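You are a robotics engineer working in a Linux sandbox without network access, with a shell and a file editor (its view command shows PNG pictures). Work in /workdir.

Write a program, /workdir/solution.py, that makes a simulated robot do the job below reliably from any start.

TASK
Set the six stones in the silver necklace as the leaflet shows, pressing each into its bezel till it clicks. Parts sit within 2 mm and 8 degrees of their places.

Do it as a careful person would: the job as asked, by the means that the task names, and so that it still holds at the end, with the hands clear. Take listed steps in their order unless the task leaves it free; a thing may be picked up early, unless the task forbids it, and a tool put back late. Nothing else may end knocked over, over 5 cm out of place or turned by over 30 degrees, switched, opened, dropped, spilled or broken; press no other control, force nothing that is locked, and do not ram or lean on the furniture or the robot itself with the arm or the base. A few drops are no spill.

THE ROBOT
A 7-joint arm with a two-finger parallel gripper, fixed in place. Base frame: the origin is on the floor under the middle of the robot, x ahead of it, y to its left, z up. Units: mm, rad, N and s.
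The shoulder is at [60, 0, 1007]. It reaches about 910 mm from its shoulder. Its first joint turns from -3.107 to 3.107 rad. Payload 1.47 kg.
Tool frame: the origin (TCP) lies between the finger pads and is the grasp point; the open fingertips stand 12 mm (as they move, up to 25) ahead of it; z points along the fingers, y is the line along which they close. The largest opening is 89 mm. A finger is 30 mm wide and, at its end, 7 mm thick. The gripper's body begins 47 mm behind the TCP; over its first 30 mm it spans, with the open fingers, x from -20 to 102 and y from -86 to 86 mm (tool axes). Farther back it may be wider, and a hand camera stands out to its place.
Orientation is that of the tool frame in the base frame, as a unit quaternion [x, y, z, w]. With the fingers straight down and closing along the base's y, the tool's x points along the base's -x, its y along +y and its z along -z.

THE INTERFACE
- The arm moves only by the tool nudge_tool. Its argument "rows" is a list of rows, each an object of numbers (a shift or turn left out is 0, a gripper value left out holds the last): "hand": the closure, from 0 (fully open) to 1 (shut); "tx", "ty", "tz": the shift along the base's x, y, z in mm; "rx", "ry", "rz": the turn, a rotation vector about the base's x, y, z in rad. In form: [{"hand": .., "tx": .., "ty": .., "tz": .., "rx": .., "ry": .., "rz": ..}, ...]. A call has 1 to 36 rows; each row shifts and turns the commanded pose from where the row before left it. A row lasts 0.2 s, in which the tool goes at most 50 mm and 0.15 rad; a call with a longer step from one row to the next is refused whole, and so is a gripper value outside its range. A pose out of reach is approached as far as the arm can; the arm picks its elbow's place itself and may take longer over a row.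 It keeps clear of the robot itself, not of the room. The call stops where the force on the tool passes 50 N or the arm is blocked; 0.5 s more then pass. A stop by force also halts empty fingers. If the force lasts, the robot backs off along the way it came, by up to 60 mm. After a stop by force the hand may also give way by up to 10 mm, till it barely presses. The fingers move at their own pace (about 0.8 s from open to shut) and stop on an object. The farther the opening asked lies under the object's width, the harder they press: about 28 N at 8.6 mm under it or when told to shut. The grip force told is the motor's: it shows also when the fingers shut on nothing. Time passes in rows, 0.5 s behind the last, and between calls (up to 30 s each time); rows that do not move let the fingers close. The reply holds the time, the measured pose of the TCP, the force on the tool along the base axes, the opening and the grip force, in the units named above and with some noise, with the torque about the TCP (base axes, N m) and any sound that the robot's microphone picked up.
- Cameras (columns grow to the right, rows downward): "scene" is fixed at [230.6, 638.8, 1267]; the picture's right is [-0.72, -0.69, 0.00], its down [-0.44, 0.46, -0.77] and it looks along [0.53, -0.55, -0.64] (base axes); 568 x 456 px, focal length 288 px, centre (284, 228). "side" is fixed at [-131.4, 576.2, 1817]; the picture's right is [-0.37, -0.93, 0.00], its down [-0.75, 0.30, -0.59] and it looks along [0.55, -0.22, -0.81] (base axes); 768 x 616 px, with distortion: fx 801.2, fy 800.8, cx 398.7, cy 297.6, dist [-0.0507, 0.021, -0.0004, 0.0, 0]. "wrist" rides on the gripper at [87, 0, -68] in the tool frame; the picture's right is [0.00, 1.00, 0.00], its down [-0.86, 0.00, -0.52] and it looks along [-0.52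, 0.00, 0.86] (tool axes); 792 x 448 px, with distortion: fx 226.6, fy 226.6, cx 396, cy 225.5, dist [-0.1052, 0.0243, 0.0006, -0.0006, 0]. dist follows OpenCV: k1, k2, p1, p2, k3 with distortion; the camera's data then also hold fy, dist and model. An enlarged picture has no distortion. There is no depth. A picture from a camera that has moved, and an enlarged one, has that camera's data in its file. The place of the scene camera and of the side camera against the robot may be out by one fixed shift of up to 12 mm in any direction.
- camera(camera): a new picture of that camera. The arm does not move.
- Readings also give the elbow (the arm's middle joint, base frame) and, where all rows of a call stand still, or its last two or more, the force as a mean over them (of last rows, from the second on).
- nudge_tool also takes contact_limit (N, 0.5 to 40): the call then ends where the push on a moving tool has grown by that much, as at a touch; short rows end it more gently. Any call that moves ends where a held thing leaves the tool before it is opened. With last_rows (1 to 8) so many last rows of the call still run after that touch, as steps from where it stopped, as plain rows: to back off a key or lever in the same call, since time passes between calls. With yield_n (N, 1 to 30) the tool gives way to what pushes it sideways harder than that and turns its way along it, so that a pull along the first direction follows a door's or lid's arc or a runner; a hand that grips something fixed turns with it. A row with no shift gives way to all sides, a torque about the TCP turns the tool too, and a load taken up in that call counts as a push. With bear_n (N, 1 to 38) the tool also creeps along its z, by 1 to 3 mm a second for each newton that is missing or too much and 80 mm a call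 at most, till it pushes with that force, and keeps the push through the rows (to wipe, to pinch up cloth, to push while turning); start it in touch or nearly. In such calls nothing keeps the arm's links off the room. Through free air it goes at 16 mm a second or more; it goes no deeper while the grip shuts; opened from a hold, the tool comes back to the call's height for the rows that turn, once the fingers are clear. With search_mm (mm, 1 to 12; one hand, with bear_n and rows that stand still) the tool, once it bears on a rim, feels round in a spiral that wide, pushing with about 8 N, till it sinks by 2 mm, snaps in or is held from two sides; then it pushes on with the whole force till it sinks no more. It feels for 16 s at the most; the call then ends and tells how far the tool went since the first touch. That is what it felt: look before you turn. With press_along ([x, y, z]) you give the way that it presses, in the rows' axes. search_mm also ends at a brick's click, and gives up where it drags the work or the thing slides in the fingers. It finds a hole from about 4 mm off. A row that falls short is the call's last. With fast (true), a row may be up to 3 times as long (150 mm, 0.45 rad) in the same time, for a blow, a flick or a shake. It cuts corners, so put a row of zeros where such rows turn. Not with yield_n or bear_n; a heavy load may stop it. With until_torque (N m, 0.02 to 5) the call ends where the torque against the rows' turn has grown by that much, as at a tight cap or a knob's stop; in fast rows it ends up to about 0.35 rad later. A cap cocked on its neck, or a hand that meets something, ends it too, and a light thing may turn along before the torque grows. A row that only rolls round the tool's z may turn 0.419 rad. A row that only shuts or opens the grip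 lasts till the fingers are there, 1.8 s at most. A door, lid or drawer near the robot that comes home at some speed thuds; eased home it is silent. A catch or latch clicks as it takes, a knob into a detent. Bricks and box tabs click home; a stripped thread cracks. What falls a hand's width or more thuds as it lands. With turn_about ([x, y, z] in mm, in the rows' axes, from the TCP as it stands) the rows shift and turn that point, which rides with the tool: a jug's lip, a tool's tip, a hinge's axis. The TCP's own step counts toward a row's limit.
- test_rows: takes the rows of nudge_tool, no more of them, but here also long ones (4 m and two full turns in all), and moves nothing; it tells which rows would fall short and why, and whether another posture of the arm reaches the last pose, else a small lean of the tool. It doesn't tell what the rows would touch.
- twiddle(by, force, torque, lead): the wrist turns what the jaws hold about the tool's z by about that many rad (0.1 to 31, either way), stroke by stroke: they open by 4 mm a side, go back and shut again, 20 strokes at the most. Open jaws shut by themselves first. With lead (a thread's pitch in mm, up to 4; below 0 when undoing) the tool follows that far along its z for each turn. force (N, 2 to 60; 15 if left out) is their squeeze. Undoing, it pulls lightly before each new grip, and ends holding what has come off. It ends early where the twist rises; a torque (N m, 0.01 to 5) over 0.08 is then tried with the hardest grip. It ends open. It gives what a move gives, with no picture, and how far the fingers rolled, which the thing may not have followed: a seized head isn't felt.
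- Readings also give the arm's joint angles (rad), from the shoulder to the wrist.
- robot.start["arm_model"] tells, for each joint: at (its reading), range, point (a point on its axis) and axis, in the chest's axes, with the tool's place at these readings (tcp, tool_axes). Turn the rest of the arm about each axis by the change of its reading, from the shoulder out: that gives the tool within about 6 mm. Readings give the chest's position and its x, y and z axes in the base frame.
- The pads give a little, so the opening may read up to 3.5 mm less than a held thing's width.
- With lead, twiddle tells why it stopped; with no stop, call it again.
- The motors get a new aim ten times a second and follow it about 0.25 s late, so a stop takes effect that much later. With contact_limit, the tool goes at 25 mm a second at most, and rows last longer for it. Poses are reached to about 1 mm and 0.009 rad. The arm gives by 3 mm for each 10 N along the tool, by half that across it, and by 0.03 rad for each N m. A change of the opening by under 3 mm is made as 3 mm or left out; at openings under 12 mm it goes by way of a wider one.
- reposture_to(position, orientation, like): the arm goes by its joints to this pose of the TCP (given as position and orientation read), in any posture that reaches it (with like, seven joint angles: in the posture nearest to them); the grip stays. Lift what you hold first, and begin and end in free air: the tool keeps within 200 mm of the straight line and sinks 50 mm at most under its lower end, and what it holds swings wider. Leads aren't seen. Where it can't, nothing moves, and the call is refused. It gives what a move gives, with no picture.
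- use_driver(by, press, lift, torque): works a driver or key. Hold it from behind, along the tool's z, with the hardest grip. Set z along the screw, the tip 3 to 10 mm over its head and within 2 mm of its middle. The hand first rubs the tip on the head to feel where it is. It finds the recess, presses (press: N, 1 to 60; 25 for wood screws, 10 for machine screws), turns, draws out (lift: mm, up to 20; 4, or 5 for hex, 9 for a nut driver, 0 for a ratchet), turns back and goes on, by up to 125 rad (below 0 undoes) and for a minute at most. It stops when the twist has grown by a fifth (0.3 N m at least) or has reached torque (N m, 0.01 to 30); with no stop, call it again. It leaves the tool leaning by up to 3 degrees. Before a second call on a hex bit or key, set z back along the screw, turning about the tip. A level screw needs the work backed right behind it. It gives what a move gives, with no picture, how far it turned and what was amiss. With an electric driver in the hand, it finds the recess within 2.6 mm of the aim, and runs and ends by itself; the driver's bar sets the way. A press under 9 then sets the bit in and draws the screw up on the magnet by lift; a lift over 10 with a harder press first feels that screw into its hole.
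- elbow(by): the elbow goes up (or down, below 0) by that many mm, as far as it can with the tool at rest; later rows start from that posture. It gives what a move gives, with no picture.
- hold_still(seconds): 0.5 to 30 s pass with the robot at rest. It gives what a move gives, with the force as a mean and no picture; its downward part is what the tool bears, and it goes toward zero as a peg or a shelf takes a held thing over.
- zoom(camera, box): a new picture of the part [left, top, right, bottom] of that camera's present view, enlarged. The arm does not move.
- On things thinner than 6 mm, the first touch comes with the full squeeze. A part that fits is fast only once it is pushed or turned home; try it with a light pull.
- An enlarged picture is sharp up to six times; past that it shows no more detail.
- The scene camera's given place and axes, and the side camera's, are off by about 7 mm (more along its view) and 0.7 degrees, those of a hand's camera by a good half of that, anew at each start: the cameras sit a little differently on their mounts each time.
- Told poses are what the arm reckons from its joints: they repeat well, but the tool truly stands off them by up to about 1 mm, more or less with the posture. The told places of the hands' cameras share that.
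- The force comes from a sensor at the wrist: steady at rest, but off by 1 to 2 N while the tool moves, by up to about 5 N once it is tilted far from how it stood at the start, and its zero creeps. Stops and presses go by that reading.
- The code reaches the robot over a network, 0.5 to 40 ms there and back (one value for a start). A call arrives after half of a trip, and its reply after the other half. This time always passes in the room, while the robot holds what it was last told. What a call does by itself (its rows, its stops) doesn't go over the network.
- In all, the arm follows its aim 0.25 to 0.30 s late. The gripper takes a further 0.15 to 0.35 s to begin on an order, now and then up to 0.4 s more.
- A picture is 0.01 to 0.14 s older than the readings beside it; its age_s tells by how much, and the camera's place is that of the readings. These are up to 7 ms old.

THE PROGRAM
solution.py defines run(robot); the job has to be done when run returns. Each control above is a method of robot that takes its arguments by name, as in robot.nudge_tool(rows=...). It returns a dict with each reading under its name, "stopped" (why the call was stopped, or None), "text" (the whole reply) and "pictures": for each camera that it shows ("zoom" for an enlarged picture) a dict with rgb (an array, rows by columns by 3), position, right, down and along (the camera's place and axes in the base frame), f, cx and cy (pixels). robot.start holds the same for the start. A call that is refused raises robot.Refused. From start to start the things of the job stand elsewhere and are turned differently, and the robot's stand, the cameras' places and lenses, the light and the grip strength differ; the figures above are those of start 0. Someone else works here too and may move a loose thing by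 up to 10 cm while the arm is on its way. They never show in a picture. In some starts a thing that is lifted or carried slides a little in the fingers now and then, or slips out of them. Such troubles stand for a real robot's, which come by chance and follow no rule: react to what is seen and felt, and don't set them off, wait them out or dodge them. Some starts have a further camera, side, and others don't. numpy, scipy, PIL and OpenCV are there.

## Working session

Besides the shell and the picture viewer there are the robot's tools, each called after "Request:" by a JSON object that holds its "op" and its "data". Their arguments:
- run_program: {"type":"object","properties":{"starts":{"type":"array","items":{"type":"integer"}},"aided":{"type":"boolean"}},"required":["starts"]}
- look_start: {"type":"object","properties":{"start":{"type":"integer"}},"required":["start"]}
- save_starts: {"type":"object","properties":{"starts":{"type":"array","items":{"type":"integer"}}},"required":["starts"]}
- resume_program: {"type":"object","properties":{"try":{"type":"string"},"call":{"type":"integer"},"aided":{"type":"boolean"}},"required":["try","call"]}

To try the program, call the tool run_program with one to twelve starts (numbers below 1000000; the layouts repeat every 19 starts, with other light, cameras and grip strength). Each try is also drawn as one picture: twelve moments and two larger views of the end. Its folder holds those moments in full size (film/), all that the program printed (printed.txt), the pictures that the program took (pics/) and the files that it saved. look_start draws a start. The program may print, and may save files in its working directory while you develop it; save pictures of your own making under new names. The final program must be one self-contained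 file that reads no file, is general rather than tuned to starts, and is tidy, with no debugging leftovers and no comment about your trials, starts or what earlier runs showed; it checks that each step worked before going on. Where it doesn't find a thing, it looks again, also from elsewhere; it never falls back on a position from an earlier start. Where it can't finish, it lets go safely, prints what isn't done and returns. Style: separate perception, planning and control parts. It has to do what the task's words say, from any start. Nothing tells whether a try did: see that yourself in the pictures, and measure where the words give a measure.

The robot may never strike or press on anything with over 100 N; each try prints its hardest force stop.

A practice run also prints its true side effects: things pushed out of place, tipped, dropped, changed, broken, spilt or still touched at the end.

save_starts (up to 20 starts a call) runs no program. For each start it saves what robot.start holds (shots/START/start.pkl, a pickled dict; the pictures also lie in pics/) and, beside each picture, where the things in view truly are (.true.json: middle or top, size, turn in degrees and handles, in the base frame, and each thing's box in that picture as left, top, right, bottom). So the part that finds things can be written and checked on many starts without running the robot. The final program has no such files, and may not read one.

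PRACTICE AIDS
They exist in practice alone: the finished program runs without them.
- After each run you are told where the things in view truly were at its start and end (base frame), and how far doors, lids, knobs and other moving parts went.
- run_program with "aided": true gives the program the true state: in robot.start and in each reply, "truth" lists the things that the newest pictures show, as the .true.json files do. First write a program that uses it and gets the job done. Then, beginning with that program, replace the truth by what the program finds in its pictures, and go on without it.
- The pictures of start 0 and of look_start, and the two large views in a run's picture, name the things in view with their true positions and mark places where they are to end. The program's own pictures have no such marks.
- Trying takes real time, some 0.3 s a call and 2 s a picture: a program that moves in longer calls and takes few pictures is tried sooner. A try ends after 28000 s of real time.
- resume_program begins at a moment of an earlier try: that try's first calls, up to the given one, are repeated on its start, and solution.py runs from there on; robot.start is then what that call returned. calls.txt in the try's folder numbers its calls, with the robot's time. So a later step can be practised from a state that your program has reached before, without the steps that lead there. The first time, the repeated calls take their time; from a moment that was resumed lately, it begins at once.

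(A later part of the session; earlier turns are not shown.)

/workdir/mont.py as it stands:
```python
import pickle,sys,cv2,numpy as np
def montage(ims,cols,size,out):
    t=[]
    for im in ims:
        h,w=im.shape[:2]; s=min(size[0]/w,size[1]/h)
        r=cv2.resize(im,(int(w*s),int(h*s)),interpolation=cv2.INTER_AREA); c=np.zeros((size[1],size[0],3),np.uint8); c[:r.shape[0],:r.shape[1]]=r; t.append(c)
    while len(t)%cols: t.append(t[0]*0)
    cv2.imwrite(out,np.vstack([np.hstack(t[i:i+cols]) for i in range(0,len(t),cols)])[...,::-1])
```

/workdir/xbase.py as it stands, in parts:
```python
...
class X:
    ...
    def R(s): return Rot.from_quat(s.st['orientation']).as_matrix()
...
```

View /workdir/v/m.png

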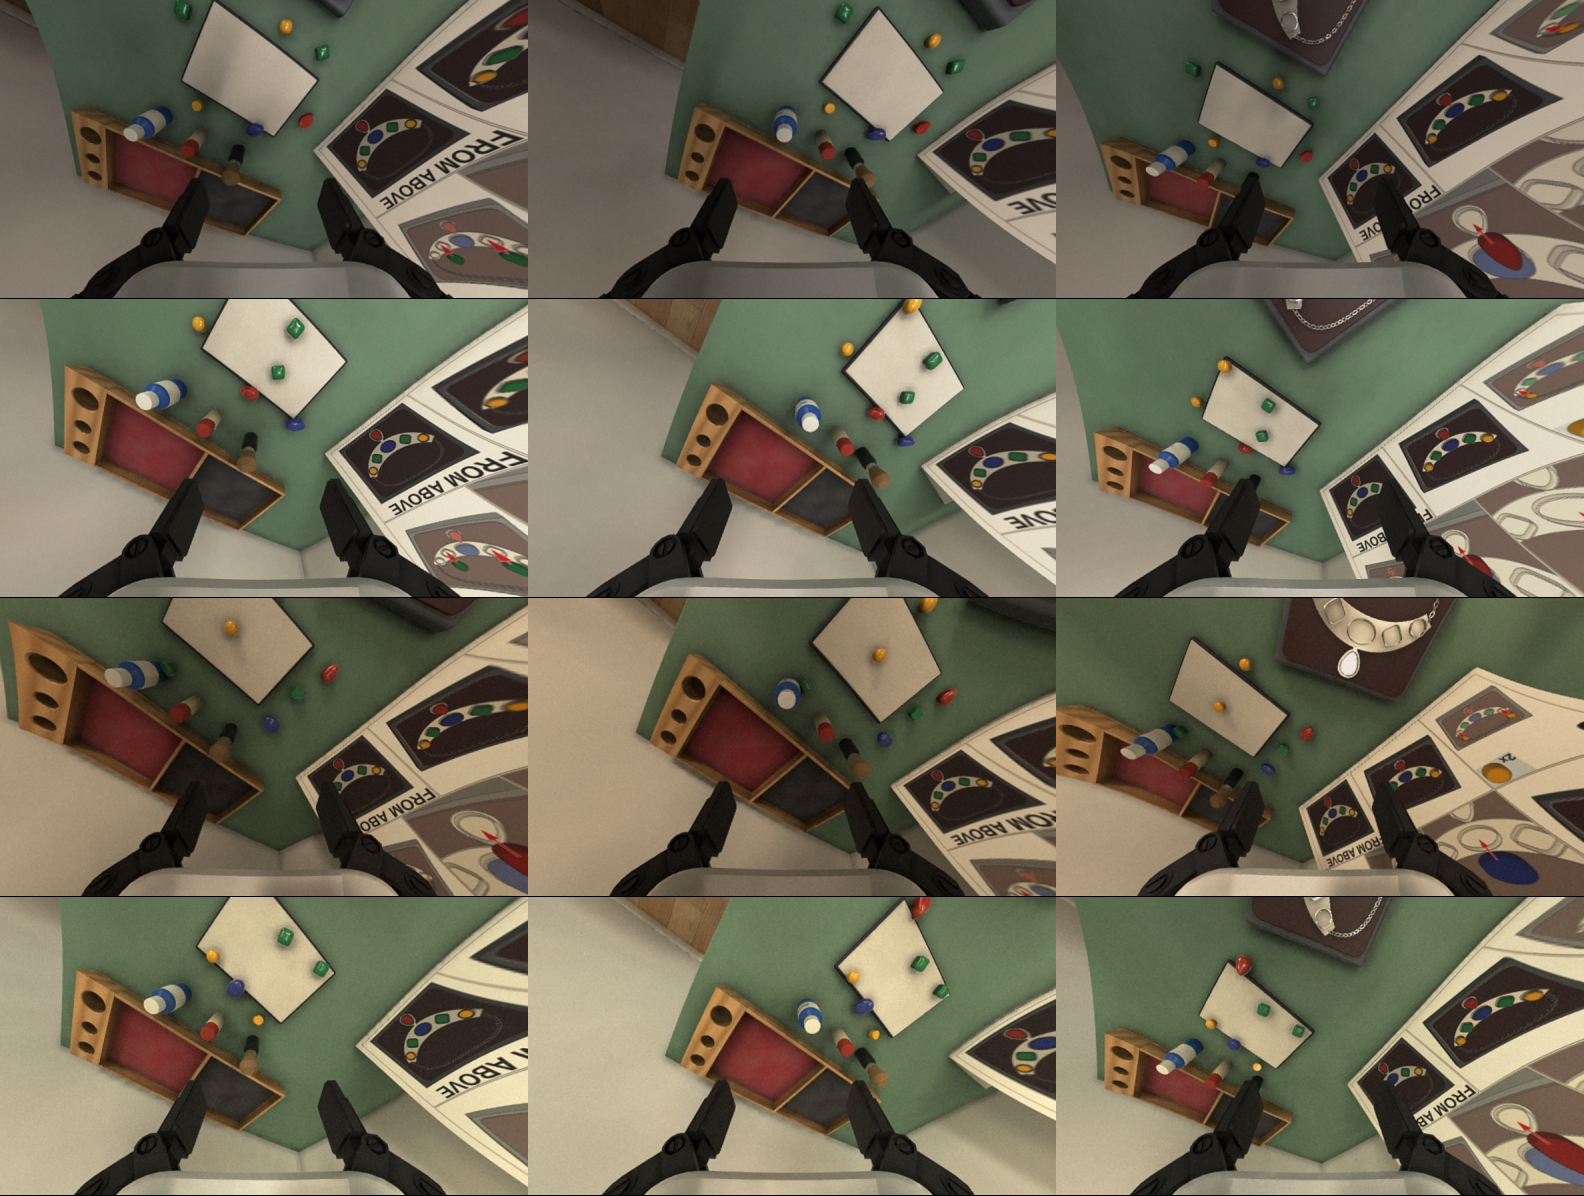

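```bash
mkdir -p /workdir/src; cd /workdir/src; cat > a_models.py <<'E'
"""Sets six stones into the bezels of a necklace, in the leaflet's order.

The file has five parts: the shapes of the things, perception, planning,
control, and the job that ties them together. Units are mm, rad, N and s.
"""
from dataclasses import dataclass, field
from functools import cached_property

import cv2
import numpy as np
from scipy import ndimage
from scipy.optimize import least_squares
from scipy.spatial.transform import Rotation

UP = np.array([0.0, 0.0, 1.0])
DEG = np.pi / 180


def unit(v):
    return v / np.linalg.norm(v, axis=-1, keepdims=True)


def wrap(angle):
    return (angle + np.pi) % (2 * np.pi) - np.pi


def heading(v):
    return np.arctan2(v[1], v[0])


def level(angle):
    """The level unit vector with that heading."""
    return np.array([np.cos(angle), np.sin(angle), 0.0])


def turn(rotvec):
    return Rotation.from_rotvec(rotvec).as_matrix()


def rotvec_of(matrix):
    return Rotation.from_matrix(matrix).as_rotvec()


def angle_between(a, b):
    return np.arccos(np.clip(unit(a) @ unit(b), -1.0, 1.0))


def at_height(xy, z):
    xy = np.asarray(xy, float)[..., :2]
    return np.concatenate([xy, np.full(xy.shape[:-1] + (1,), float(z))], -1)


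@dataclass
class Pose:
    """A frame: its origin and its axes (as columns) in the parent frame."""
    p: np.ndarray
    R: np.ndarray

    def apply(self, points):
        return points @ self.R.T + self.p

    def local(self, points):
        return (points - self.p) @ self.R

    def inverse(self):
        return Pose(-self.p @ self.R, self.R.T)

    def shifted(self, by):
        return Pose(self.p + by, self.R)

    def __matmul__(self, other):
        return Pose(self.apply(other.p), self.R @ other.R)


def flat_pose(x, y, z, yaw):
    return Pose(np.array([x, y, z], float), turn(UP * yaw))


# ======================================================================
# Shapes of the things
# ======================================================================

MAT_HALF = (87.0, 73.0)      # the maroon mat; its middle is the block's origin
MAT_CORNER = 14.5
MAT_HEIGHT = 22.0            # over the table
BLOCK_HALF = (95.0, 80.0)
PLATE_TOP = 2.0              # over the mat; the stones' backs rest on it
RIM_TOP = 6.0                # over the mat
PAD_HALF = (57.5, 85.0)
PAD_FACE_HALF = (54.5, 82.0)
PAD_HEIGHT = 10.0
STONE_HEIGHT = 13.0
STONE_WALL = 8.0             # height of the straight wall under the dome


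def rounded_rectangle(half, corner, count=24):
    """Points round a rectangle, and their outward normals."""
    a, b = half[0] - corner, half[1] - corner
    points, normals = [], []
    for t in np.linspace(-0.95, 0.95, count):
        for s in (1, -1):
            points += [(t * a, s * half[1]), (s * half[0], t * b)]
            normals += [(0, s), (s, 0)]
    return np.array(points), np.array(normals, float)


def collar(angle, side):
    """A point of the collar plate; side is 1 at its outer and -1 at its inner edge."""
    radius = 85.0 + side * (17.87 - 12.6 * angle ** 2 + 2.3 * angle ** 4)
    return np.stack([radius * np.sin(angle), 69.15 - radius * np.cos(angle)], -1)


def plate_edge():
    """Points on the edge of the silver plate, and their outward normals."""
    points, normals = [], []
    angles = np.linspace(-0.97, 0.97, 56)
    for side in (1, -1):
        use = angles[(np.abs(np.abs(angles) - 0.83) > 0.09) & ((np.abs(angles) > 0.06) | (side < 0))]
        along = unit(collar(use + 1e-3, side) - collar(use, side))
        points.append(collar(use, side))
        normals.append(side * along[:, ::-1] * [1, -1])
    for end in (1.002, -1.002):
        points.append(collar(np.full(5, end), np.linspace(-0.8, 0.8, 5)))
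        normals.append(np.tile(np.sign(end) * np.array([np.cos(end), np.sin(end)]), (5, 1)))
    return np.vstack(points), np.vstack(normals)


@dataclass(eq=False)
class Cut:
    """A kind of stone. Its frame is at the middle of its box, z through the dome."""
    name: str
    outline: np.ndarray      # the flat back, anticlockwise
    colour: tuple            # log(R/G), log(B/G) against the table's colour
    grip_angles: tuple       # directions across which its walls are parallel
    symmetry: int            # look-alike turns about z; 0 for a round stone

    @cached_property
    def vertices(self):
        dome = np.linspace(0, 0.5 * np.pi, 7)
        rings = [(1.0, 0.0)] + [(np.cos(t), STONE_WALL + (STONE_HEIGHT - STONE_WALL) * np.sin(t)) for t in dome[:-1]]
        points = [at_height(self.outline * scale, z) for scale, z in rings] + [[UP * STONE_HEIGHT]]
        return np.vstack(points) - UP * STONE_HEIGHT / 2

    @cached_property
    def radius(self):
        return np.linalg.norm(self.outline, axis=1).max()

    def width(self, angle):
        return np.ptp(self.outline @ level(angle)[:2])


def make_cuts():
    t = np.linspace(0, 2 * np.pi, 32, endpoint=False)
    c, s = np.cos(t), np.sin(t)
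    ring = np.stack([c, s], 1)
    cushion = ring * 11.0 / (np.abs(c + s) ** 4 / 2 + np.abs(c - s) ** 4 / 2) ** 0.25 * 0.5 ** 0.0
    drop = np.stack([c * (1 - 0.28 * s), s], 1)
    drop *= np.array([10.0, 13.5]) / drop.max(0)
    return (Cut("blue oval", ring * [16.0, 11.5], (0.10, 0.80), (90 * DEG,), 2),
            Cut("red teardrop", drop, (1.15, 0.0), (0.0,), 1),
            Cut("green square", cushion, (-0.55, -0.27), (45 * DEG, 135 * DEG), 4),
            Cut("yellow round", ring * 8.0, (0.45, -0.90), tuple(np.arange(0, 180, 15) * DEG), 0))


OVAL, TEARDROP, SQUARE, ROUND = CUTS = make_cuts()


@dataclass(eq=False)
class Bezel:
    name: str
    cut: Cut
    place: tuple             # in the block's frame

    def seat(self, block):
        """Where the stone's frame is once it is home."""
        return block @ flat_pose(*self.place, PLATE_TOP + STONE_HEIGHT / 2, 0.0)


# In the order of the leaflet's steps.
BEZELS = (Bezel("middle", OVAL, (0.0, -15.9)),
          Bezel("pendant", TEARDROP, (0.0, -53.3)),
          Bezel("inner left", SQUARE, (-37.1, -7.3)),
          Bezel("inner right", SQUARE, (37.1, -7.3)),
          Bezel("outer left", ROUND, (-62.55, 11.4)),
          Bezel("outer right", ROUND, (62.55, 11.4)))


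@dataclass(eq=False)
class Stone:
    cut: Cut
    pose: Pose
    misfit: float = 0.0      # how badly its outline matched the pictures

    @property
    def tilt(self):
        return angle_between(self.pose.R[:, 2], UP)

    @property
    def points(self):
        return self.pose.apply(self.cut.vertices)


E
cat > b_percept.py <<'E'
# ======================================================================
# Perception
# ======================================================================

class View:
    """A picture with its camera. `mount` corrects the camera's told place."""

    def __init__(self, picture, mount=None):
        self.rgb = np.asarray(picture["rgb"])
        u, _, vt = np.linalg.svd(np.column_stack([picture[k] for k in ("right", "down", "along")]))
        self.told = Pose(np.array(picture["position"], float), u @ vt)
        self.focal = np.array([picture["f"], picture.get("fy", picture["f"])], float)
        self.centre = np.array([picture["cx"], picture["cy"]], float)
        self.dist = np.array(picture.get("dist", np.zeros(5)), float)
        self.remount(np.zeros(6) if mount is None else mount)

    def remount(self, mount):
        self.pose = self.told @ Pose(mount[:3], turn(mount[3:]))

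    def project(self, points):
        v = self.pose.local(points)
        depth = np.where(v[..., 2] > 1.0, v[..., 2], np.nan)
        x, y = v[..., 0] / depth, v[..., 1] / depth
        k1, k2, p1, p2, k3 = self.dist
        r2 = x * x + y * y
        k = 1 + r2 * (k1 + r2 * (k2 + r2 * k3))
        bent = np.stack([x * k + 2 * p1 * x * y + p2 * (r2 + 2 * x * x),
                         y * k + p1 * (r2 + 2 * y * y) + 2 * p2 * x * y], -1)
        return np.nan_to_num(self.centre + self.focal * bent, nan=-1e4)

    def on_plane(self, pixels, z):
        """Where the rays of these pixels meet the level plane at height z."""
        bent = ((pixels - self.centre) / self.focal).reshape(-1, 1, 2)
        xy = cv2.undistortPointsIter(bent, np.eye(3), self.dist, None, None, (cv2.TERM_CRITERIA_COUNT, 30, 0))
        rays = at_height(xy[:, 0], 1.0) @ self.pose.R.T
        return self.pose.p + rays * ((z - self.pose.p[2]) / np.minimum(rays[:, 2:], -1e-3))

    def sample(self, image, points, outside=np.nan):
        """The values of an image of this view at points in the room."""
        uv = np.clip(self.project(points), -1e4, 1e4).astype(np.float32)
        flat = uv.reshape(-1, uv.shape[-2], 2)
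        values = cv2.remap(image, flat, None, cv2.INTER_LINEAR, borderValue=(outside,) * 4)
        return values.reshape(uv.shape[:-1] + image.shape[2:])

    @cached_property
    def smooth(self):
        return cv2.GaussianBlur(self.rgb.astype(np.float32), (0, 0), 0.7)

    @cached_property
    def light(self):
        return self.smooth[..., 1] / max(np.median(self.smooth[..., 1]), 20.0)

    @cached_property
    def chroma(self):
        return chroma_of(self.smooth)


def chroma_of(rgb):
    """log(R/G) and log(B/G): the colour with the brightness taken out."""
    log = np.log(rgb + 4.0)
    return log[..., ::2] - log[..., 1:2]


def table_colour(views):
    """The chroma of the green table top, which all other colours are held against."""
    chroma = np.vstack([v.chroma[::3, ::3][v.light[::3, ::3] > 0.4] for v in views])
    green = chroma[(chroma.sum(1) < -0.24) & (np.abs(chroma[:, 0] - chroma[:, 1]) < 0.5)]
    return np.median(green, 0) if len(green) > 200 else np.array([-0.17, -0.25])


def table_mask(view, tint):
    off = view.chroma - tint
    greener = -off.sum(-1) / 2
    warmer = (off[..., 0] - off[..., 1]) / 2
    return (greener > 0.42 * tint.sum() / 2) & (greener < 0.16) & (np.abs(warmer) < 0.13) & (view.light > 0.25)


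def likeness(chroma, tint, cut):
    """About 1 where the colour is the stone's, and 0 or less on the table, pad and fingers."""
    colour = np.array(cut.colour)
    off = chroma - tint
    along = off @ colour / (colour @ colour)
    aside = np.abs(off @ (colour[::-1] * [1, -1])) / (colour @ colour)
    return (along - 0.8 * aside).astype(np.float32)


# ---- The block and the pad -------------------------------------------

def block_guesses(view):
    """Rough poses of the block in one view, as (score, pose), best first."""
    angles = np.linspace(-0.9, 0.9, 25)
    silver = np.vstack([collar(angles, 0.0), [(0, -48), (0, -53), (0, -58)]])
    bare = np.vstack([collar(angles[4:-4], -2.4), collar(angles[2:9], 2.2), collar(angles[-9:-2], 2.2)])
    redness = view.chroma[..., 0] - table_colour([view])[0]
    guesses = []
    for limit in (0.3, 0.38, 0.46, 0.56):
        red = ((redness > limit) & (view.light < 1.1)).astype(np.uint8)
        joined = cv2.morphologyEx(red, cv2.MORPH_CLOSE, np.ones((3, 3)))
        for contour in cv2.findContours(joined, cv2.RETR_EXTERNAL, cv2.CHAIN_APPROX_NONE)[0]:
            if cv2.contourArea(contour) < 250:
                continue
            below = view.pose.p[2] - 100.0
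            flat = view.on_plane(contour[:, 0].astype(float), below)[:, :2].astype(np.float32)
            middle, (w, h), degrees = cv2.minAreaRect(flat)
            if min(w, h) < 1 or abs(max(w, h) / min(w, h) - MAT_HALF[0] / MAT_HALF[1]) > 0.15:
                continue
            scale = np.sqrt(4 * MAT_HALF[0] * MAT_HALF[1] / (w * h))
            centre = view.pose.p + scale * (at_height(middle, below) - view.pose.p)
            filled = cv2.contourArea(cv2.convexHull(flat)) / (w * h)
            for yaw in degrees * DEG + (w < h) * np.pi / 2 + np.array([0, np.pi]):
                pose = flat_pose(*centre, yaw)
                shares = [view.sample(red.astype(np.float32), pose.apply(at_height(xy, 0)), 0.5).mean()
                          for xy in (bare, silver)]
                guesses.append((filled * (shares[0] - shares[1]), pose))
    return sorted((g for g in guesses if g[0] > 0.55), key=lambda g: -g[0])


def falling_edges(view, image, points, normals, reach, least):
    """Looks along each normal for the steepest fall of an image.

    Gives the indices of the points that have one, the pixel where it is, and the edge's normal there.
    """
    steps = np.linspace(-reach, reach, 61)
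    step = steps[1] - steps[0]
    lines = points[:, None] + normals[:, None] * steps[:, None]
    fall = -ndimage.gaussian_filter1d(view.sample(image, lines), max(0.25, reach / 16) / step, order=1) / step
    seen = np.isfinite(fall).all(1)
    fall = np.nan_to_num(fall)
    best = fall.argmax(1)
    found = np.nonzero(seen & (fall.max(1) > least) & (best > 0) & (best < len(steps) - 1))[0]
    if not len(found):
        return found, np.zeros((0, 2)), np.zeros((0, 2))
    along = view.project(points[found] + np.cross(UP, normals[found])) - view.project(points[found])
    return found, view.project(lines[found, best[found]]), unit(along[:, ::-1] * [1, -1])


def fit_outlines(views, outlines, pose, reaches, mount=None):
    """Fits a level thing's x, y and yaw to the edges in the views.

    An outline is (points, normals, image of a view, least fall). With a mount, that and the
    thing's height are fitted too. Gives the pose, the mount and the share of edges that fit.
    """
    state = np.r_[pose.p, heading(pose.R[:, 0]), np.zeros(6) if mount is None else mount]
    free = [0, 1, 3] if mount is None else list(range(10))
    start, spread = state.copy(), np.array([1e3, 1e3, 1e3, 1e3, 3, 3, 3, 0.01, 0.01, 0.01])

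    def place(values):
        state[free] = values
        for view in views if mount is not None else ():
            view.remount(state[4:])
        return flat_pose(*state[:4])

    def errors(values):
        at = place(values)
        pixels = [((view.project(at.apply(points)) - uv) * normal).sum(1) for view, points, uv, normal in matches]
        return np.concatenate(pixels + [(state - start) / spread])

    for reach in reaches:
        pose, matches = place(state[free]), []
        for view in views:
            for points, normals, image, least in outlines:
                found, uv, normal = falling_edges(view, image(view), pose.apply(points), normals @ pose.R.T,
                                                  reach, least)
                matches.append((view, points[found], uv, normal))
        fit = least_squares(errors, state[free], loss="cauchy", f_scale=max(0.4, reach / 5), x_scale="jac",
                            max_nfev=25)
        pose = place(fit.x)
    share = (np.abs(fit.fun[:-len(state)]) < 1.0).sum() / (len(views) * sum(len(o[0]) for o in outlines))
    return pose, state[4:], share


def block_outlines():
    mat, plate = rounded_rectangle(MAT_HALF, MAT_CORNER), plate_edge()
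    return [(at_height(mat[0], 0), at_height(mat[1], 0), lambda v: v.chroma[..., 0].copy(), 0.04),
            (at_height(plate[0], PLATE_TOP), at_height(plate[1], 0), lambda v: v.light, 0.1)]


def calibrate(views, block):
    """The block's pose and the hand camera's true mount, from views with the hand turned many ways."""
    return fit_outlines(views, block_outlines(), block, (7, 5, 3, 1.5, 1.5), mount=np.zeros(6))


def fit_block(views, block, reaches=(5, 2, 1.2)):
    pose, _, share = fit_outlines(views, block_outlines(), block, reaches)
    return pose, share


class Grid:
    """A square of cells on the table."""

    def __init__(self, middle, half, cell):
        self.cell, self.corner = cell, np.asarray(middle[:2], float) - half
        steps = np.arange(0, 2 * half, cell)
        self.xy = self.corner + np.stack(np.meshgrid(steps, steps), -1)

    def index(self, points):
        ij = np.rint((points[..., :2] - self.corner) / self.cell).astype(int).clip(0, len(self.xy) - 1)
        return ij[..., 1], ij[..., 0]

    def within(self, pose, half, margin=0.0):
        return (np.abs(pose.local(at_height(self.xy, 0))[..., :2]) < np.add(half, margin)).all(-1)

    def layers(self, views, images, z):
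        """Each view's image as it falls on the level plane at height z; NaN where it is out of view."""
        return np.array([v.sample(image, at_height(self.xy, z)) for v, image in zip(views, images)])


def find_pad(views, tint, table_z, around):
    """The pose of the white pad's face, or None."""
    grid, z = Grid(around, 450, 2.0), table_z + PAD_HEIGHT
    pale = []
    for view in views:
        table = table_mask(view, tint)
        bright = view.light > 1.15 * np.median(view.light[table]) if table.any() else False
        pale.append((bright & ~table & (np.linalg.norm(view.chroma - tint - [0.24, 0.16], axis=-1) < 0.2))
                    .astype(np.float32))
    layers = grid.layers(views, pale, z)
    agreed = np.nansum(layers, 0) > 0.5 * np.maximum(np.isfinite(layers).sum(0), 2)
    agreed = cv2.morphologyEx(agreed.astype(np.uint8), cv2.MORPH_OPEN, np.ones((3, 3)))
    points, normals = rounded_rectangle(PAD_FACE_HALF, 3.0)
    outline = [(at_height(points, 0), at_height(normals, 0), lambda v: v.light, 0.15)]
    best = (0.2, None)
    for contour in cv2.findContours(agreed, cv2.RETR_EXTERNAL, cv2.CHAIN_APPROX_NONE)[0]:
        middle, (w, h), degrees = cv2.minAreaRect((grid.corner + contour[:, 0] * grid.cell).astype(np.float32))
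        if np.abs(np.sort([w, h]) - 2 * np.array(PAD_FACE_HALF)).max() < 30:
            guess = flat_pose(*middle, z, degrees * DEG + (w > h) * np.pi / 2)
            pose, _, share = fit_outlines(views, outline, guess, (14, 6, 2.5))
            best = max(best, (share, pose), key=lambda b: b[0])
    return best[1]


E
cd ..; cat > t_cal.py <<'E'
exec(open('src/a_models.py').read()+open('src/b_percept.py').read())
import pickle,time
np.set_printoptions(precision=2,suppress=True)
for s in range(19):
    d=pickle.load(open(f'shots/{s}/start.pkl','rb')); import json
    T=[t for c in d['pictures'] for t in json.load(open(f'shots/{s}/pics/000_{c}.true.json'))['things'] if t['name']=='setting block'][0]
    o=f'{s} '
    for c,p in d['pictures'].items():
        g=block_guesses(View(p)); o+=f"{c}: "+(f"{g[0][0]:.2f} {(g[0][1].p-T['centre']-UP*8).round()} {np.degrees(wrap(heading(g[0][1].R[:,0])-T['yaw']*DEG)):.0f}  " if g else '-  ')
    print(o)
for d in ['006_start15']+[f'008_start{s}' for s in (1,4,6,7,12,17)]:
    L=pickle.load(open(f'runs/{d}/log.pkl','rb')); V=[View(l) for l in L if l['tag']=='block']
    T=[t for t in L[0]['truth'] if t['name']=='setting block'][0]
    t0=time.time(); g=max((g for v in V for g in block_guesses(v)),key=lambda g:g[0])
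    b,m,sh=calibrate(V,g[1]); print(d,b.p-T['centre']-UP*8,round(np.degrees(wrap(heading(b.R[:,0])-T['yaw']*DEG)),2),m[:3],np.degrees(m[3:]),round(sh,2),round(time.time()-t0,1))
    print('    single',[ (fit_block([v],b)[0].p-b.p)[:2].round(1).tolist() for v in V])
    Wd=[View(l,m) for l in L if l['tag']=='wide']
    if Wd:
        tint=table_colour(Wd); pad=find_pad(Wd,tint,b.p[2]-22,b.p); P=[t for l in L for t in l['truth'] if t['name']=='stone pad'][0]
        print('    pad',tint,None if pad is None else (pad.p-P['centre']-UP*5,round(np.degrees(wrap(2*(heading(pad.R[:,0])-P['yaw']*DEG))/2),1)))
    pickle.dump((b.p,b.R,m),open(f'runs/{d}/cal.pkl','wb'))
E
python3 t_cal.py
```

```text
Traceback (most recent call last):
  File "/workdir/t_cal.py", line 1, in <module>
    exec(open('src/a_models.py').read()+open('src/b_percept.py').read())
    ~~~~^^^^^^^^^^^^^^^^^^^^^^^^^^^^^^^^^^^^^^^^^^^^^^^^^^^^^^^^^^^^^^^^
  File "<string>", line 165, in <module>
  File "<string>", line 156, in make_cuts
ValueError: operands could not be broadcast together with shapes (32,2) (32,) 
```

```bash
cd /workdir; sed -i 's|    cushion = .*|    cushion = ring * 11.0 / (((c + s) ** 4 + (c - s) ** 4)[:, None] / 2) ** 0.25|' src/a_models.py; python3 t_cal.py
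```

```text
0 scene: 0.98 [-3. -2.  3.] -0  wrist: 0.82 [ 0. -2. -3.] -0  side: 0.98 [ 2.  2. -1.] -0  
1 scene: 0.98 [8. 9. 0.] 1  wrist: 0.99 [ 3.  2. -9.] 0  side: 0.99 [-5. -4. 15.] 0  
2 scene: 0.99 [-10.   5.  -3.] -0  wrist: 0.98 [ 0. -1. -8.] 0  side: 0.99 [4. 0. 6.] 0  
3 scene: 0.99 [ 0. 11. 14.] -0  wrist: -  side: 0.99 [ 2. -6.  2.] -1  
4 scene: 0.77 [ 11. -19. -20.] -2  wrist: 0.99 [-4. -4. -0.] -1  side: 0.99 [  8. -12.  -1.] -0  
5 scene: 0.99 [ 3. -8.  6.] -0  wrist: 0.99 [10.  3. -8.] -0  side: 0.99 [-1. -2. 14.] -0  
6 scene: 0.98 [10. -4. -7.] -1  wrist: 0.98 [ 6. -2. -1.] 1  side: 0.99 [3. 3. 7.] -0  
7 scene: 0.98 [  3. -10.   0.] 1  wrist: 0.99 [-3.  1.  6.] 1  side: 0.99 [ 6. -4.  1.] 0  
8 scene: 0.76 [  2. -14.   1.] 1  wrist: 0.98 [ 6. -0. -7.] -0  side: 0.99 [-0.  8. -2.] 1  
9 scene: 0.98 [-12.   0.  -3.] 1  wrist: 0.98 [-0.  1. -1.] -0  side: 0.99 [ 7. -8. -2.] -0  
10 scene: 0.99 [-0. 12. 10.] 1  wrist: 0.98 [-3.  3.  1.] 0  side: 0.99 [ 2. -3.  4.] 0  
11 scene: 0.97 [ 21.  -4. -13.] 1  wrist: 0.99 [ 3. -6. -8.] 0  side: 0.99 [-3.  0. 11.] -0  
12 scene: 0.99 [-11.  -1. -13.] -0  wrist: 0.98 [-3. -4.  8.] 0  side: 0.99 [ 2. -8. -4.] -0  
13 scene: 0.67 [ 23.  64. -24.] 0  wrist: 0.98 [  1.   4. -13.] -0  side: 0.99 [5. 5. 1.] -1  
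14 scene: 0.97 [  1.  24. -10.] 0  wrist: 0.99 [ 6.  1. -5.] 1  side: 0.99 [-13.  -5.   9.] 1  
15 scene: 0.99 [ 3.  2. -9.] 0  wrist: 0.99 [ 2.  1. -1.] -0  side: 0.98 [ 3. -5.  2.] -0  
16 scene: 0.98 [14. -6. 10.] 1  wrist: 0.99 [ 1. -4. -3.] 0  side: 0.99 [ 9. 12.  9.] 0  
17 scene: 0.81 [  5. -13.   6.] 1  wrist: 0.98 [ 4. -2.  2.] 1  side: 0.99 [ 5. -7. 12.] 1  
18 scene: 0.99 [-19.  -6. -16.] 1  wrist: 0.97 [-3. -0. -1.] 0  side: 0.99 [-9. 14. 11.] 0  
006_start15 [ 0.51  1.6  -0.55] -0.22 [-0.4  -1.17  0.66] [ 0.1   0.09 -0.09] 0.8 0.8
    single [[0.1, 0.1], [0.0, 0.0], [-0.1, 0.0], [-0.1, 0.0], [0.1, -0.0], [0.1, -0.1], [0.0, -0.1]]
008_start1 [-1.02  0.88 -0.69] 0.47 [ 0.02  0.39 -3.88] [-0.17  0.09 -0.08] 0.94 0.4
    single [[-0.1, 0.2], [0.0, -0.1], [-0.1, 0.1], [-0.0, -0.0], [0.2, 0.1]]
    pad [-0.17 -0.21] (array([-0.06,  1.16, -0.69]), np.float64(-0.4))
008_start4 [-0.08  1.02 -1.57] 0.02 [1.46 0.71 6.18] [ 0.04  0.13 -0.22] 0.93 0.5
    single [[-0.0, -0.1], [0.1, 0.1], [0.0, -0.0], [0.0, 0.0], [-0.1, 0.0]]
    pad [-0.17 -0.23] (array([-1.06,  1.71, -1.57]), np.float64(0.7))
008_start6 [ 0.09  0.68 -1.86] 0.16 [ 2.04 -3.97 -2.68] [ 0.22 -0.25 -0.12] 0.95 0.5
    single [[-0.0, 0.0], [0.0, -0.0], [-0.0, -0.0], [0.0, -0.0], [0.0, 0.0]]
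    pad [-0.1  -0.33] (array([-1.29,  0.99, -1.86]), np.float64(-0.3))
008_start7 [-0.12  0.98 -0.64] 0.38 [ 1.67 -1.37 11.57] [ 0.14 -0.12  0.04] 0.88 0.7
    single [[-0.1, -0.0], [0.1, -0.1], [0.0, 0.0], [-0.0, -0.0], [0.0, 0.2]]
    pad [-0.14 -0.26] (array([ 0.47,  1.86, -0.64]), np.float64(-0.7))
008_start12 [-0.2   0.3  -1.12] 0.0 [ 2.77 -4.95 11.38] [-0.06  0.06  0.25] 0.93 0.5
    single [[-0.1, 0.1], [0.1, 0.0], [-0.0, -0.1], [0.1, -0.0], [-0.0, 0.0]]
    pad [-0.18 -0.19] (array([-0.69, -0.57, -1.12]), np.float64(0.4))
008_start17 [-0.57  0.6  -1.32] 0.34 [ 1.57 -2.02 -0.42] [ 0.51 -0.08  0.07] 0.95 0.5
    single [[0.1, -0.1], [0.0, -0.0], [-0.1, 0.1], [-0.0, -0.0], [0.0, 0.1]]
    pad [-0.15 -0.31] (array([-0.73, -0.83, -1.32]), np.float64(0.2))
```

```bash
cd /workdir; cat > src/c_stones.py <<'E'
# ---- The stones -------------------------------------------------------

class Silhouette:
    """The outline of a stone in one view, in mm on a plane that faces the camera."""
    HALF, CELL, COUNT = 27.0, 0.2, 64

    def __init__(self, view, tint, cut, near):
        self.eye = view.pose.p
        self.range = np.linalg.norm(near - self.eye)
        sight = (near - self.eye) / self.range
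        right = unit(np.cross(view.pose.R[:, 1], sight))
        self.axes = np.column_stack([right, np.cross(sight, right), sight])
        steps = np.arange(-self.HALF, self.HALF, self.CELL)
        plane = at_height(np.stack(np.meshgrid(steps, steps), -1), 0)
        self.patch = view.sample(view.smooth, near + plane @ self.axes.T, 0.0)
        self.points = self.trace(likeness(chroma_of(self.patch), tint, cut), cut)

    def trace(self, score, cut):
        score = cv2.GaussianBlur(score, (0, 0), 1.0)
        mask = cv2.morphologyEx((score > 0.33).astype(np.uint8), cv2.MORPH_OPEN, np.ones((3, 3)))
        middle = (self.HALF / self.CELL,) * 2
        contours = [c for c in cv2.findContours(mask, cv2.RETR_EXTERNAL, cv2.CHAIN_APPROX_NONE)[0]
                    if cv2.contourArea(c) * self.CELL ** 2 > 30]
        if not contours:
            return None
        contour = max(contours, key=lambda c: cv2.pointPolygonTest(c, middle, True))
        hull = cv2.convexHull(contour)
        if cv2.contourArea(hull) * self.CELL ** 2 < 1.1 * np.pi * cut.radius * (cut.radius + 2.0):
            contour = hull
        loop = np.vstack([contour[:, 0], contour[:1, 0]]) * self.CELL - self.HALF
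        run = np.r_[0, np.cumsum(np.linalg.norm(np.diff(loop, axis=0), axis=1))]
        at = np.linspace(0, run[-1], self.COUNT, endpoint=False)
        return np.stack([np.interp(at, run, loop[:, 0]), np.interp(at, run, loop[:, 1])], 1)

    def gaps(self, cut, origins, axes, directions):
        """How far each outline point lies outside the stone, for many poses at once.

        Also gives the slope of that against a shift and a turn of the stone.
        """
        arms = np.einsum("hij,vj->hvi", axes, cut.vertices)
        seen = (arms + (origins - self.eye)[:, None]) @ self.axes
        angles = np.linspace(0, 2 * np.pi, directions, endpoint=False)
        normals = np.stack([np.cos(angles), np.sin(angles)])
        reach = (seen[..., :2] * (self.range / seen[..., 2:])).astype(np.float32) @ normals.astype(np.float32)
        outermost = reach.argmax(1)
        beyond = self.points @ normals - np.take_along_axis(reach, outermost[:, None], 1)
        facing = beyond.argmax(2)
        outward = (normals.T @ self.axes[:, :2].T)[facing]
        arm = np.take_along_axis(arms, np.take_along_axis(outermost, facing, 1)[..., None], 1)
        return beyond.max(2), -np.concatenate([outward, np.cross(arm, outward)], -1)


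def settle(cut, silhouettes, origins, axes, scales, directions=96, stiffness=np.zeros((6, 6))):
    """Moves each trial pose of a stone till it fits the silhouettes. Gives the poses and their misfits.

    `stiffness` holds a pose where it began along the ways that the views can't tell.
    """
    moved = np.zeros((len(origins), 6))
    for scale in scales:
        parts = [s.gaps(cut, origins, axes, directions) for s in silhouettes]
        gap, slope = (np.concatenate([part[i] for part in parts], 1) for i in (0, 1))
        weight = np.where(gap > 0, 2.0, 1.0) / (1 + (gap / scale) ** 2)
        normal = np.einsum("hn,hni,hnj->hij", weight, slope, slope) + np.diag([0.5] * 3 + [12.0] * 3) + stiffness
        pull = np.einsum("hn,hni,hn->hi", weight, slope, gap) + moved @ stiffness
        step = -np.linalg.solve(normal, pull[..., None])[..., 0]
        moved += step
        origins, axes = origins + step[:, :3], turn(step[:, 3:]) @ axes
    gap = np.concatenate([s.gaps(cut, origins, axes, directions)[0] for s in silhouettes], 1)
    return origins, axes, (np.where(gap > 0, 1.5, 1.0) * gap ** 2 / (gap ** 2 + 0.5 ** 2)).mean(1)


def trial_axes(cut):
    """Orientations that between them come near any way in which a stone can lie."""
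    spins = {0: [0], 4: [0, 45], 2: [0, 60, 120], 1: range(0, 360, 60)}[cut.symmetry]
    leans = [(0, 0), (180, 0)] + [(tilt, way + tilt) for tilt in (45, 90, 135) for way in range(0, 360, 60)]
    return np.array([turn(level(way * DEG) * tilt * DEG) @ turn(UP * spin * DEG)
                     for tilt, way in leans for spin in spins])


def silhouettes_of(views, tint, cut, near):
    return [s for s in (Silhouette(v, tint, cut, near) for v in views) if s.points is not None]


def fit_stone(views, tint, cut, near):
    """The stone near that place, however it lies, and by what factor the next best way of lying fits worse."""
    silhouettes = silhouettes_of(views, tint, cut, near)
    if len(silhouettes) < 2:
        return None, 0.0
    axes = trial_axes(cut)
    origins, axes, misfit = settle(cut, silhouettes, np.tile(near, (len(axes), 1)), axes,
                                   (6, 4, 3, 2, 1.5, 1, 1, 0.7, 0.7), directions=40)
    keep = np.argsort(misfit)[:20]
    origins, axes, misfit = settle(cut, silhouettes, origins[keep], axes[keep], (0.7, 0.5, 0.5) + (0.35,) * 9)
    best = misfit.argmin()
    unlike = axes[:, :, 2] @ axes[best, :, 2] < np.cos(35 * DEG)
    lead = misfit[unlike].min() / misfit[best] if unlike.any() else np.inf
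    return Stone(cut, Pose(origins[best], axes[best]), misfit[best]), lead


E
cat > t_stone.py <<'E'
exec(open('src/a_models.py').read()+open('src/b_percept.py').read()+open('src/c_stones.py').read())
import pickle,time,sys
from mont import montage
np.set_printoptions(precision=2,suppress=True)
def overlay(s,st):
    im=np.clip(s.patch,0,255).astype(np.uint8).copy()
    for q in s.points: cv2.circle(im,tuple(((q+s.HALF)/s.CELL).round().astype(int)),1,(255,255,255),-1)
    if st is not None:
        v=(st.points-s.eye)@s.axes; uv=((v[:,:2]*s.range/v[:,2:]+s.HALF)/s.CELL*16).astype(np.int32)
        cv2.polylines(im,[cv2.convexHull(uv)],True,(255,0,255),1,cv2.LINE_AA,4)
    return im[35:-35,35:-35]
def groups():
    for s in (1,4,6,7,12,17):
        d=f'runs/008_start{s}'; L=pickle.load(open(d+'/log.pkl','rb')); bp,bR,m=pickle.load(open(d+'/cal.pkl','rb'))
        tint=table_colour([View(l,m) for l in L if l['tag']=='wide'])
        for i in range(6):
            A=[l for l in L if l['tag']==f'stone{i}']; T=A[0]['stone']; cut=[c for c in CUTS if T['name'].startswith(c.name)][0]
            yield s,T,cut,[View(l,m) for l in A],tint,bp[2]-22
if __name__=='__main__':
  ims=[];res=[]
  for s,T,cut,V,tint,tz in groups():
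    near=np.array(T['centre'])+np.random.RandomState(s).randn(3)*2; t0=time.time()
    st,lead=fit_stone(V,tint,cut,near); res.append((st.pose.p,st.pose.R))
    print(s,cut.name[:5],'true',T['tilt'],'fit',round(st.tilt/DEG),st.pose.p-T['centre'],'low',round(st.points[:,2].min()-tz,1),'misfit',round(st.misfit,2),'lead',round(lead,1),round(time.time()-t0,1))
    if len(sys.argv)>1 and s in eval(sys.argv[1]):
        S=[overlay(x,st) for x in silhouettes_of(V,tint,cut,near)]; ims+=S+[S[0]*0]*(4-len(S))
  pickle.dump(res,open('fits.pkl','wb'))
  if ims: montage(ims,8,(200,200),'v/m.png')
E
python3 t_stone.py "(6,17)"
```

```text
1 blue  true 30 fit 146 [-2.18  2.64 -2.85] low 0.3 misfit 0.32 lead 1.2 0.3
1 red t true 180 fit 174 [-0.49  0.84  1.22] low 1.4 misfit 0.28 lead 1.1 0.4
1 green true 0 fit 13 [-0.25  1.39  1.9 ] low 0.1 misfit 0.37 lead 1.0 0.2
1 yello true 0 fit 178 [-0.02  1.66 -2.63] low -2.4 misfit 0.31 lead 1.0 0.2
1 green true 0 fit 7 [-0.38  1.41  2.22] low 1.3 misfit 0.35 lead 1.1 0.2
1 yello true 180 fit 173 [0.14 1.64 1.11] low 1.3 misfit 0.25 lead 1.0 0.2
4 blue  true 33 fit 34 [ 0.77  0.68 -0.19] low 0.4 misfit 0.37 lead 1.1 0.2
4 red t true 39 fit 39 [ 0.5   1.4  -0.23] low 0.4 misfit 0.28 lead 1.7 0.4
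4 green true 0 fit 115 [-0.49  0.89  0.05] low 7.7 misfit 0.55 lead 1.1 0.2
4 yello true 0 fit 4 [0.49 1.05 0.02] low 10.6 misfit 0.32 lead 1.0 0.2
4 green true 0 fit 51 [ 2.14  2.69 -0.33] low 6.0 misfit 0.5 lead 1.0 0.2
4 yello true 0 fit 179 [ 0.29  1.03 -3.49] low -2.4 misfit 0.29 lead 1.1 0.2
6 blue  true 0 fit 176 [-0.22 -0.22 -4.22] low -2.9 misfit 0.41 lead 1.0 0.2
6 red t true 0 fit 177 [-0.36  0.44 -4.21] low -2.8 misfit 0.33 lead 1.0 0.3
6 green true 180 fit 175 [-0.9   0.06 -0.66] low 0.7 misfit 0.26 lead 1.0 0.2
6 yello true 0 fit 3 [-0.    0.13 -0.57] low 10.4 misfit 0.4 lead 1.1 0.2
6 green true 90 fit 94 [-0.56  0.75 -1.1 ] low 0.4 misfit 0.32 lead 1.5 0.2
6 yello true 0 fit 178 [-0.4   0.48 -3.68] low -2.3 misfit 0.27 lead 1.0 0.2
7 blue  true 0 fit 6 [0.47 1.88 2.01] low 10.8 misfit 0.35 lead 1.1 0.2
7 red t true 29 fit 29 [-0.11  1.36  1.04] low 1.4 misfit 0.33 lead 1.3 0.4
7 green true 0 fit 149 [0.19 2.74 0.56] low 9.4 misfit 0.54 lead 1.0 0.2
7 yello true 122 fit 117 [0.31 2.34 1.34] low 1.8 misfit 0.24 lead 1.5 0.1
7 green true 180 fit 178 [0.46 2.33 0.83] low 1.0 misfit 0.34 lead 1.0 0.2
7 yello true 0 fit 4 [0.22 2.46 1.47] low 1.1 misfit 0.26 lead 1.1 0.2
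12 blue  true 42 fit 44 [0.26 0.36 0.18] low 0.6 misfit 0.36 lead 1.5 0.3
12 red t true 180 fit 179 [-0.63  0.54  0.25] low 0.9 misfit 0.36 lead 1.1 0.5
12 green true 180 fit 174 [-0.01  0.14  0.1 ] low 0.7 misfit 0.32 lead 1.1 0.2
12 yello true 0 fit 179 [-0.27  0.56 -2.78] low -2.2 misfit 0.33 lead 1.1 0.2
12 green true 0 fit 177 [-0.44  0.63 -3.81] low 6.8 misfit 0.48 lead 1.0 0.2
12 yello true 0 fit 69 [0.92 1.17 0.26] low 7.6 misfit 0.48 lead 1.0 0.2
17 blue  true 26 fit 28 [-0.    1.07  0.43] low 0.5 misfit 0.38 lead 1.0 0.3
17 red t true 28 fit 28 [-0.66  0.37 -0.28] low 1.2 misfit 0.36 lead 1.1 0.4
17 green true 0 fit 35 [0.89 2.5  0.98] low 7.6 misfit 0.54 lead 1.0 0.2
17 yello true 0 fit 176 [ 0.27  0.85 -2.91] low 7.9 misfit 0.44 lead 1.0 0.2
17 green true 0 fit 34 [0.69 2.52 1.24] low 7.8 misfit 0.56 lead 1.0 0.2
17 yello true 157 fit 153 [0.7  1.55 0.54] low 1.8 misfit 0.29 lead 1.3 0.2
```

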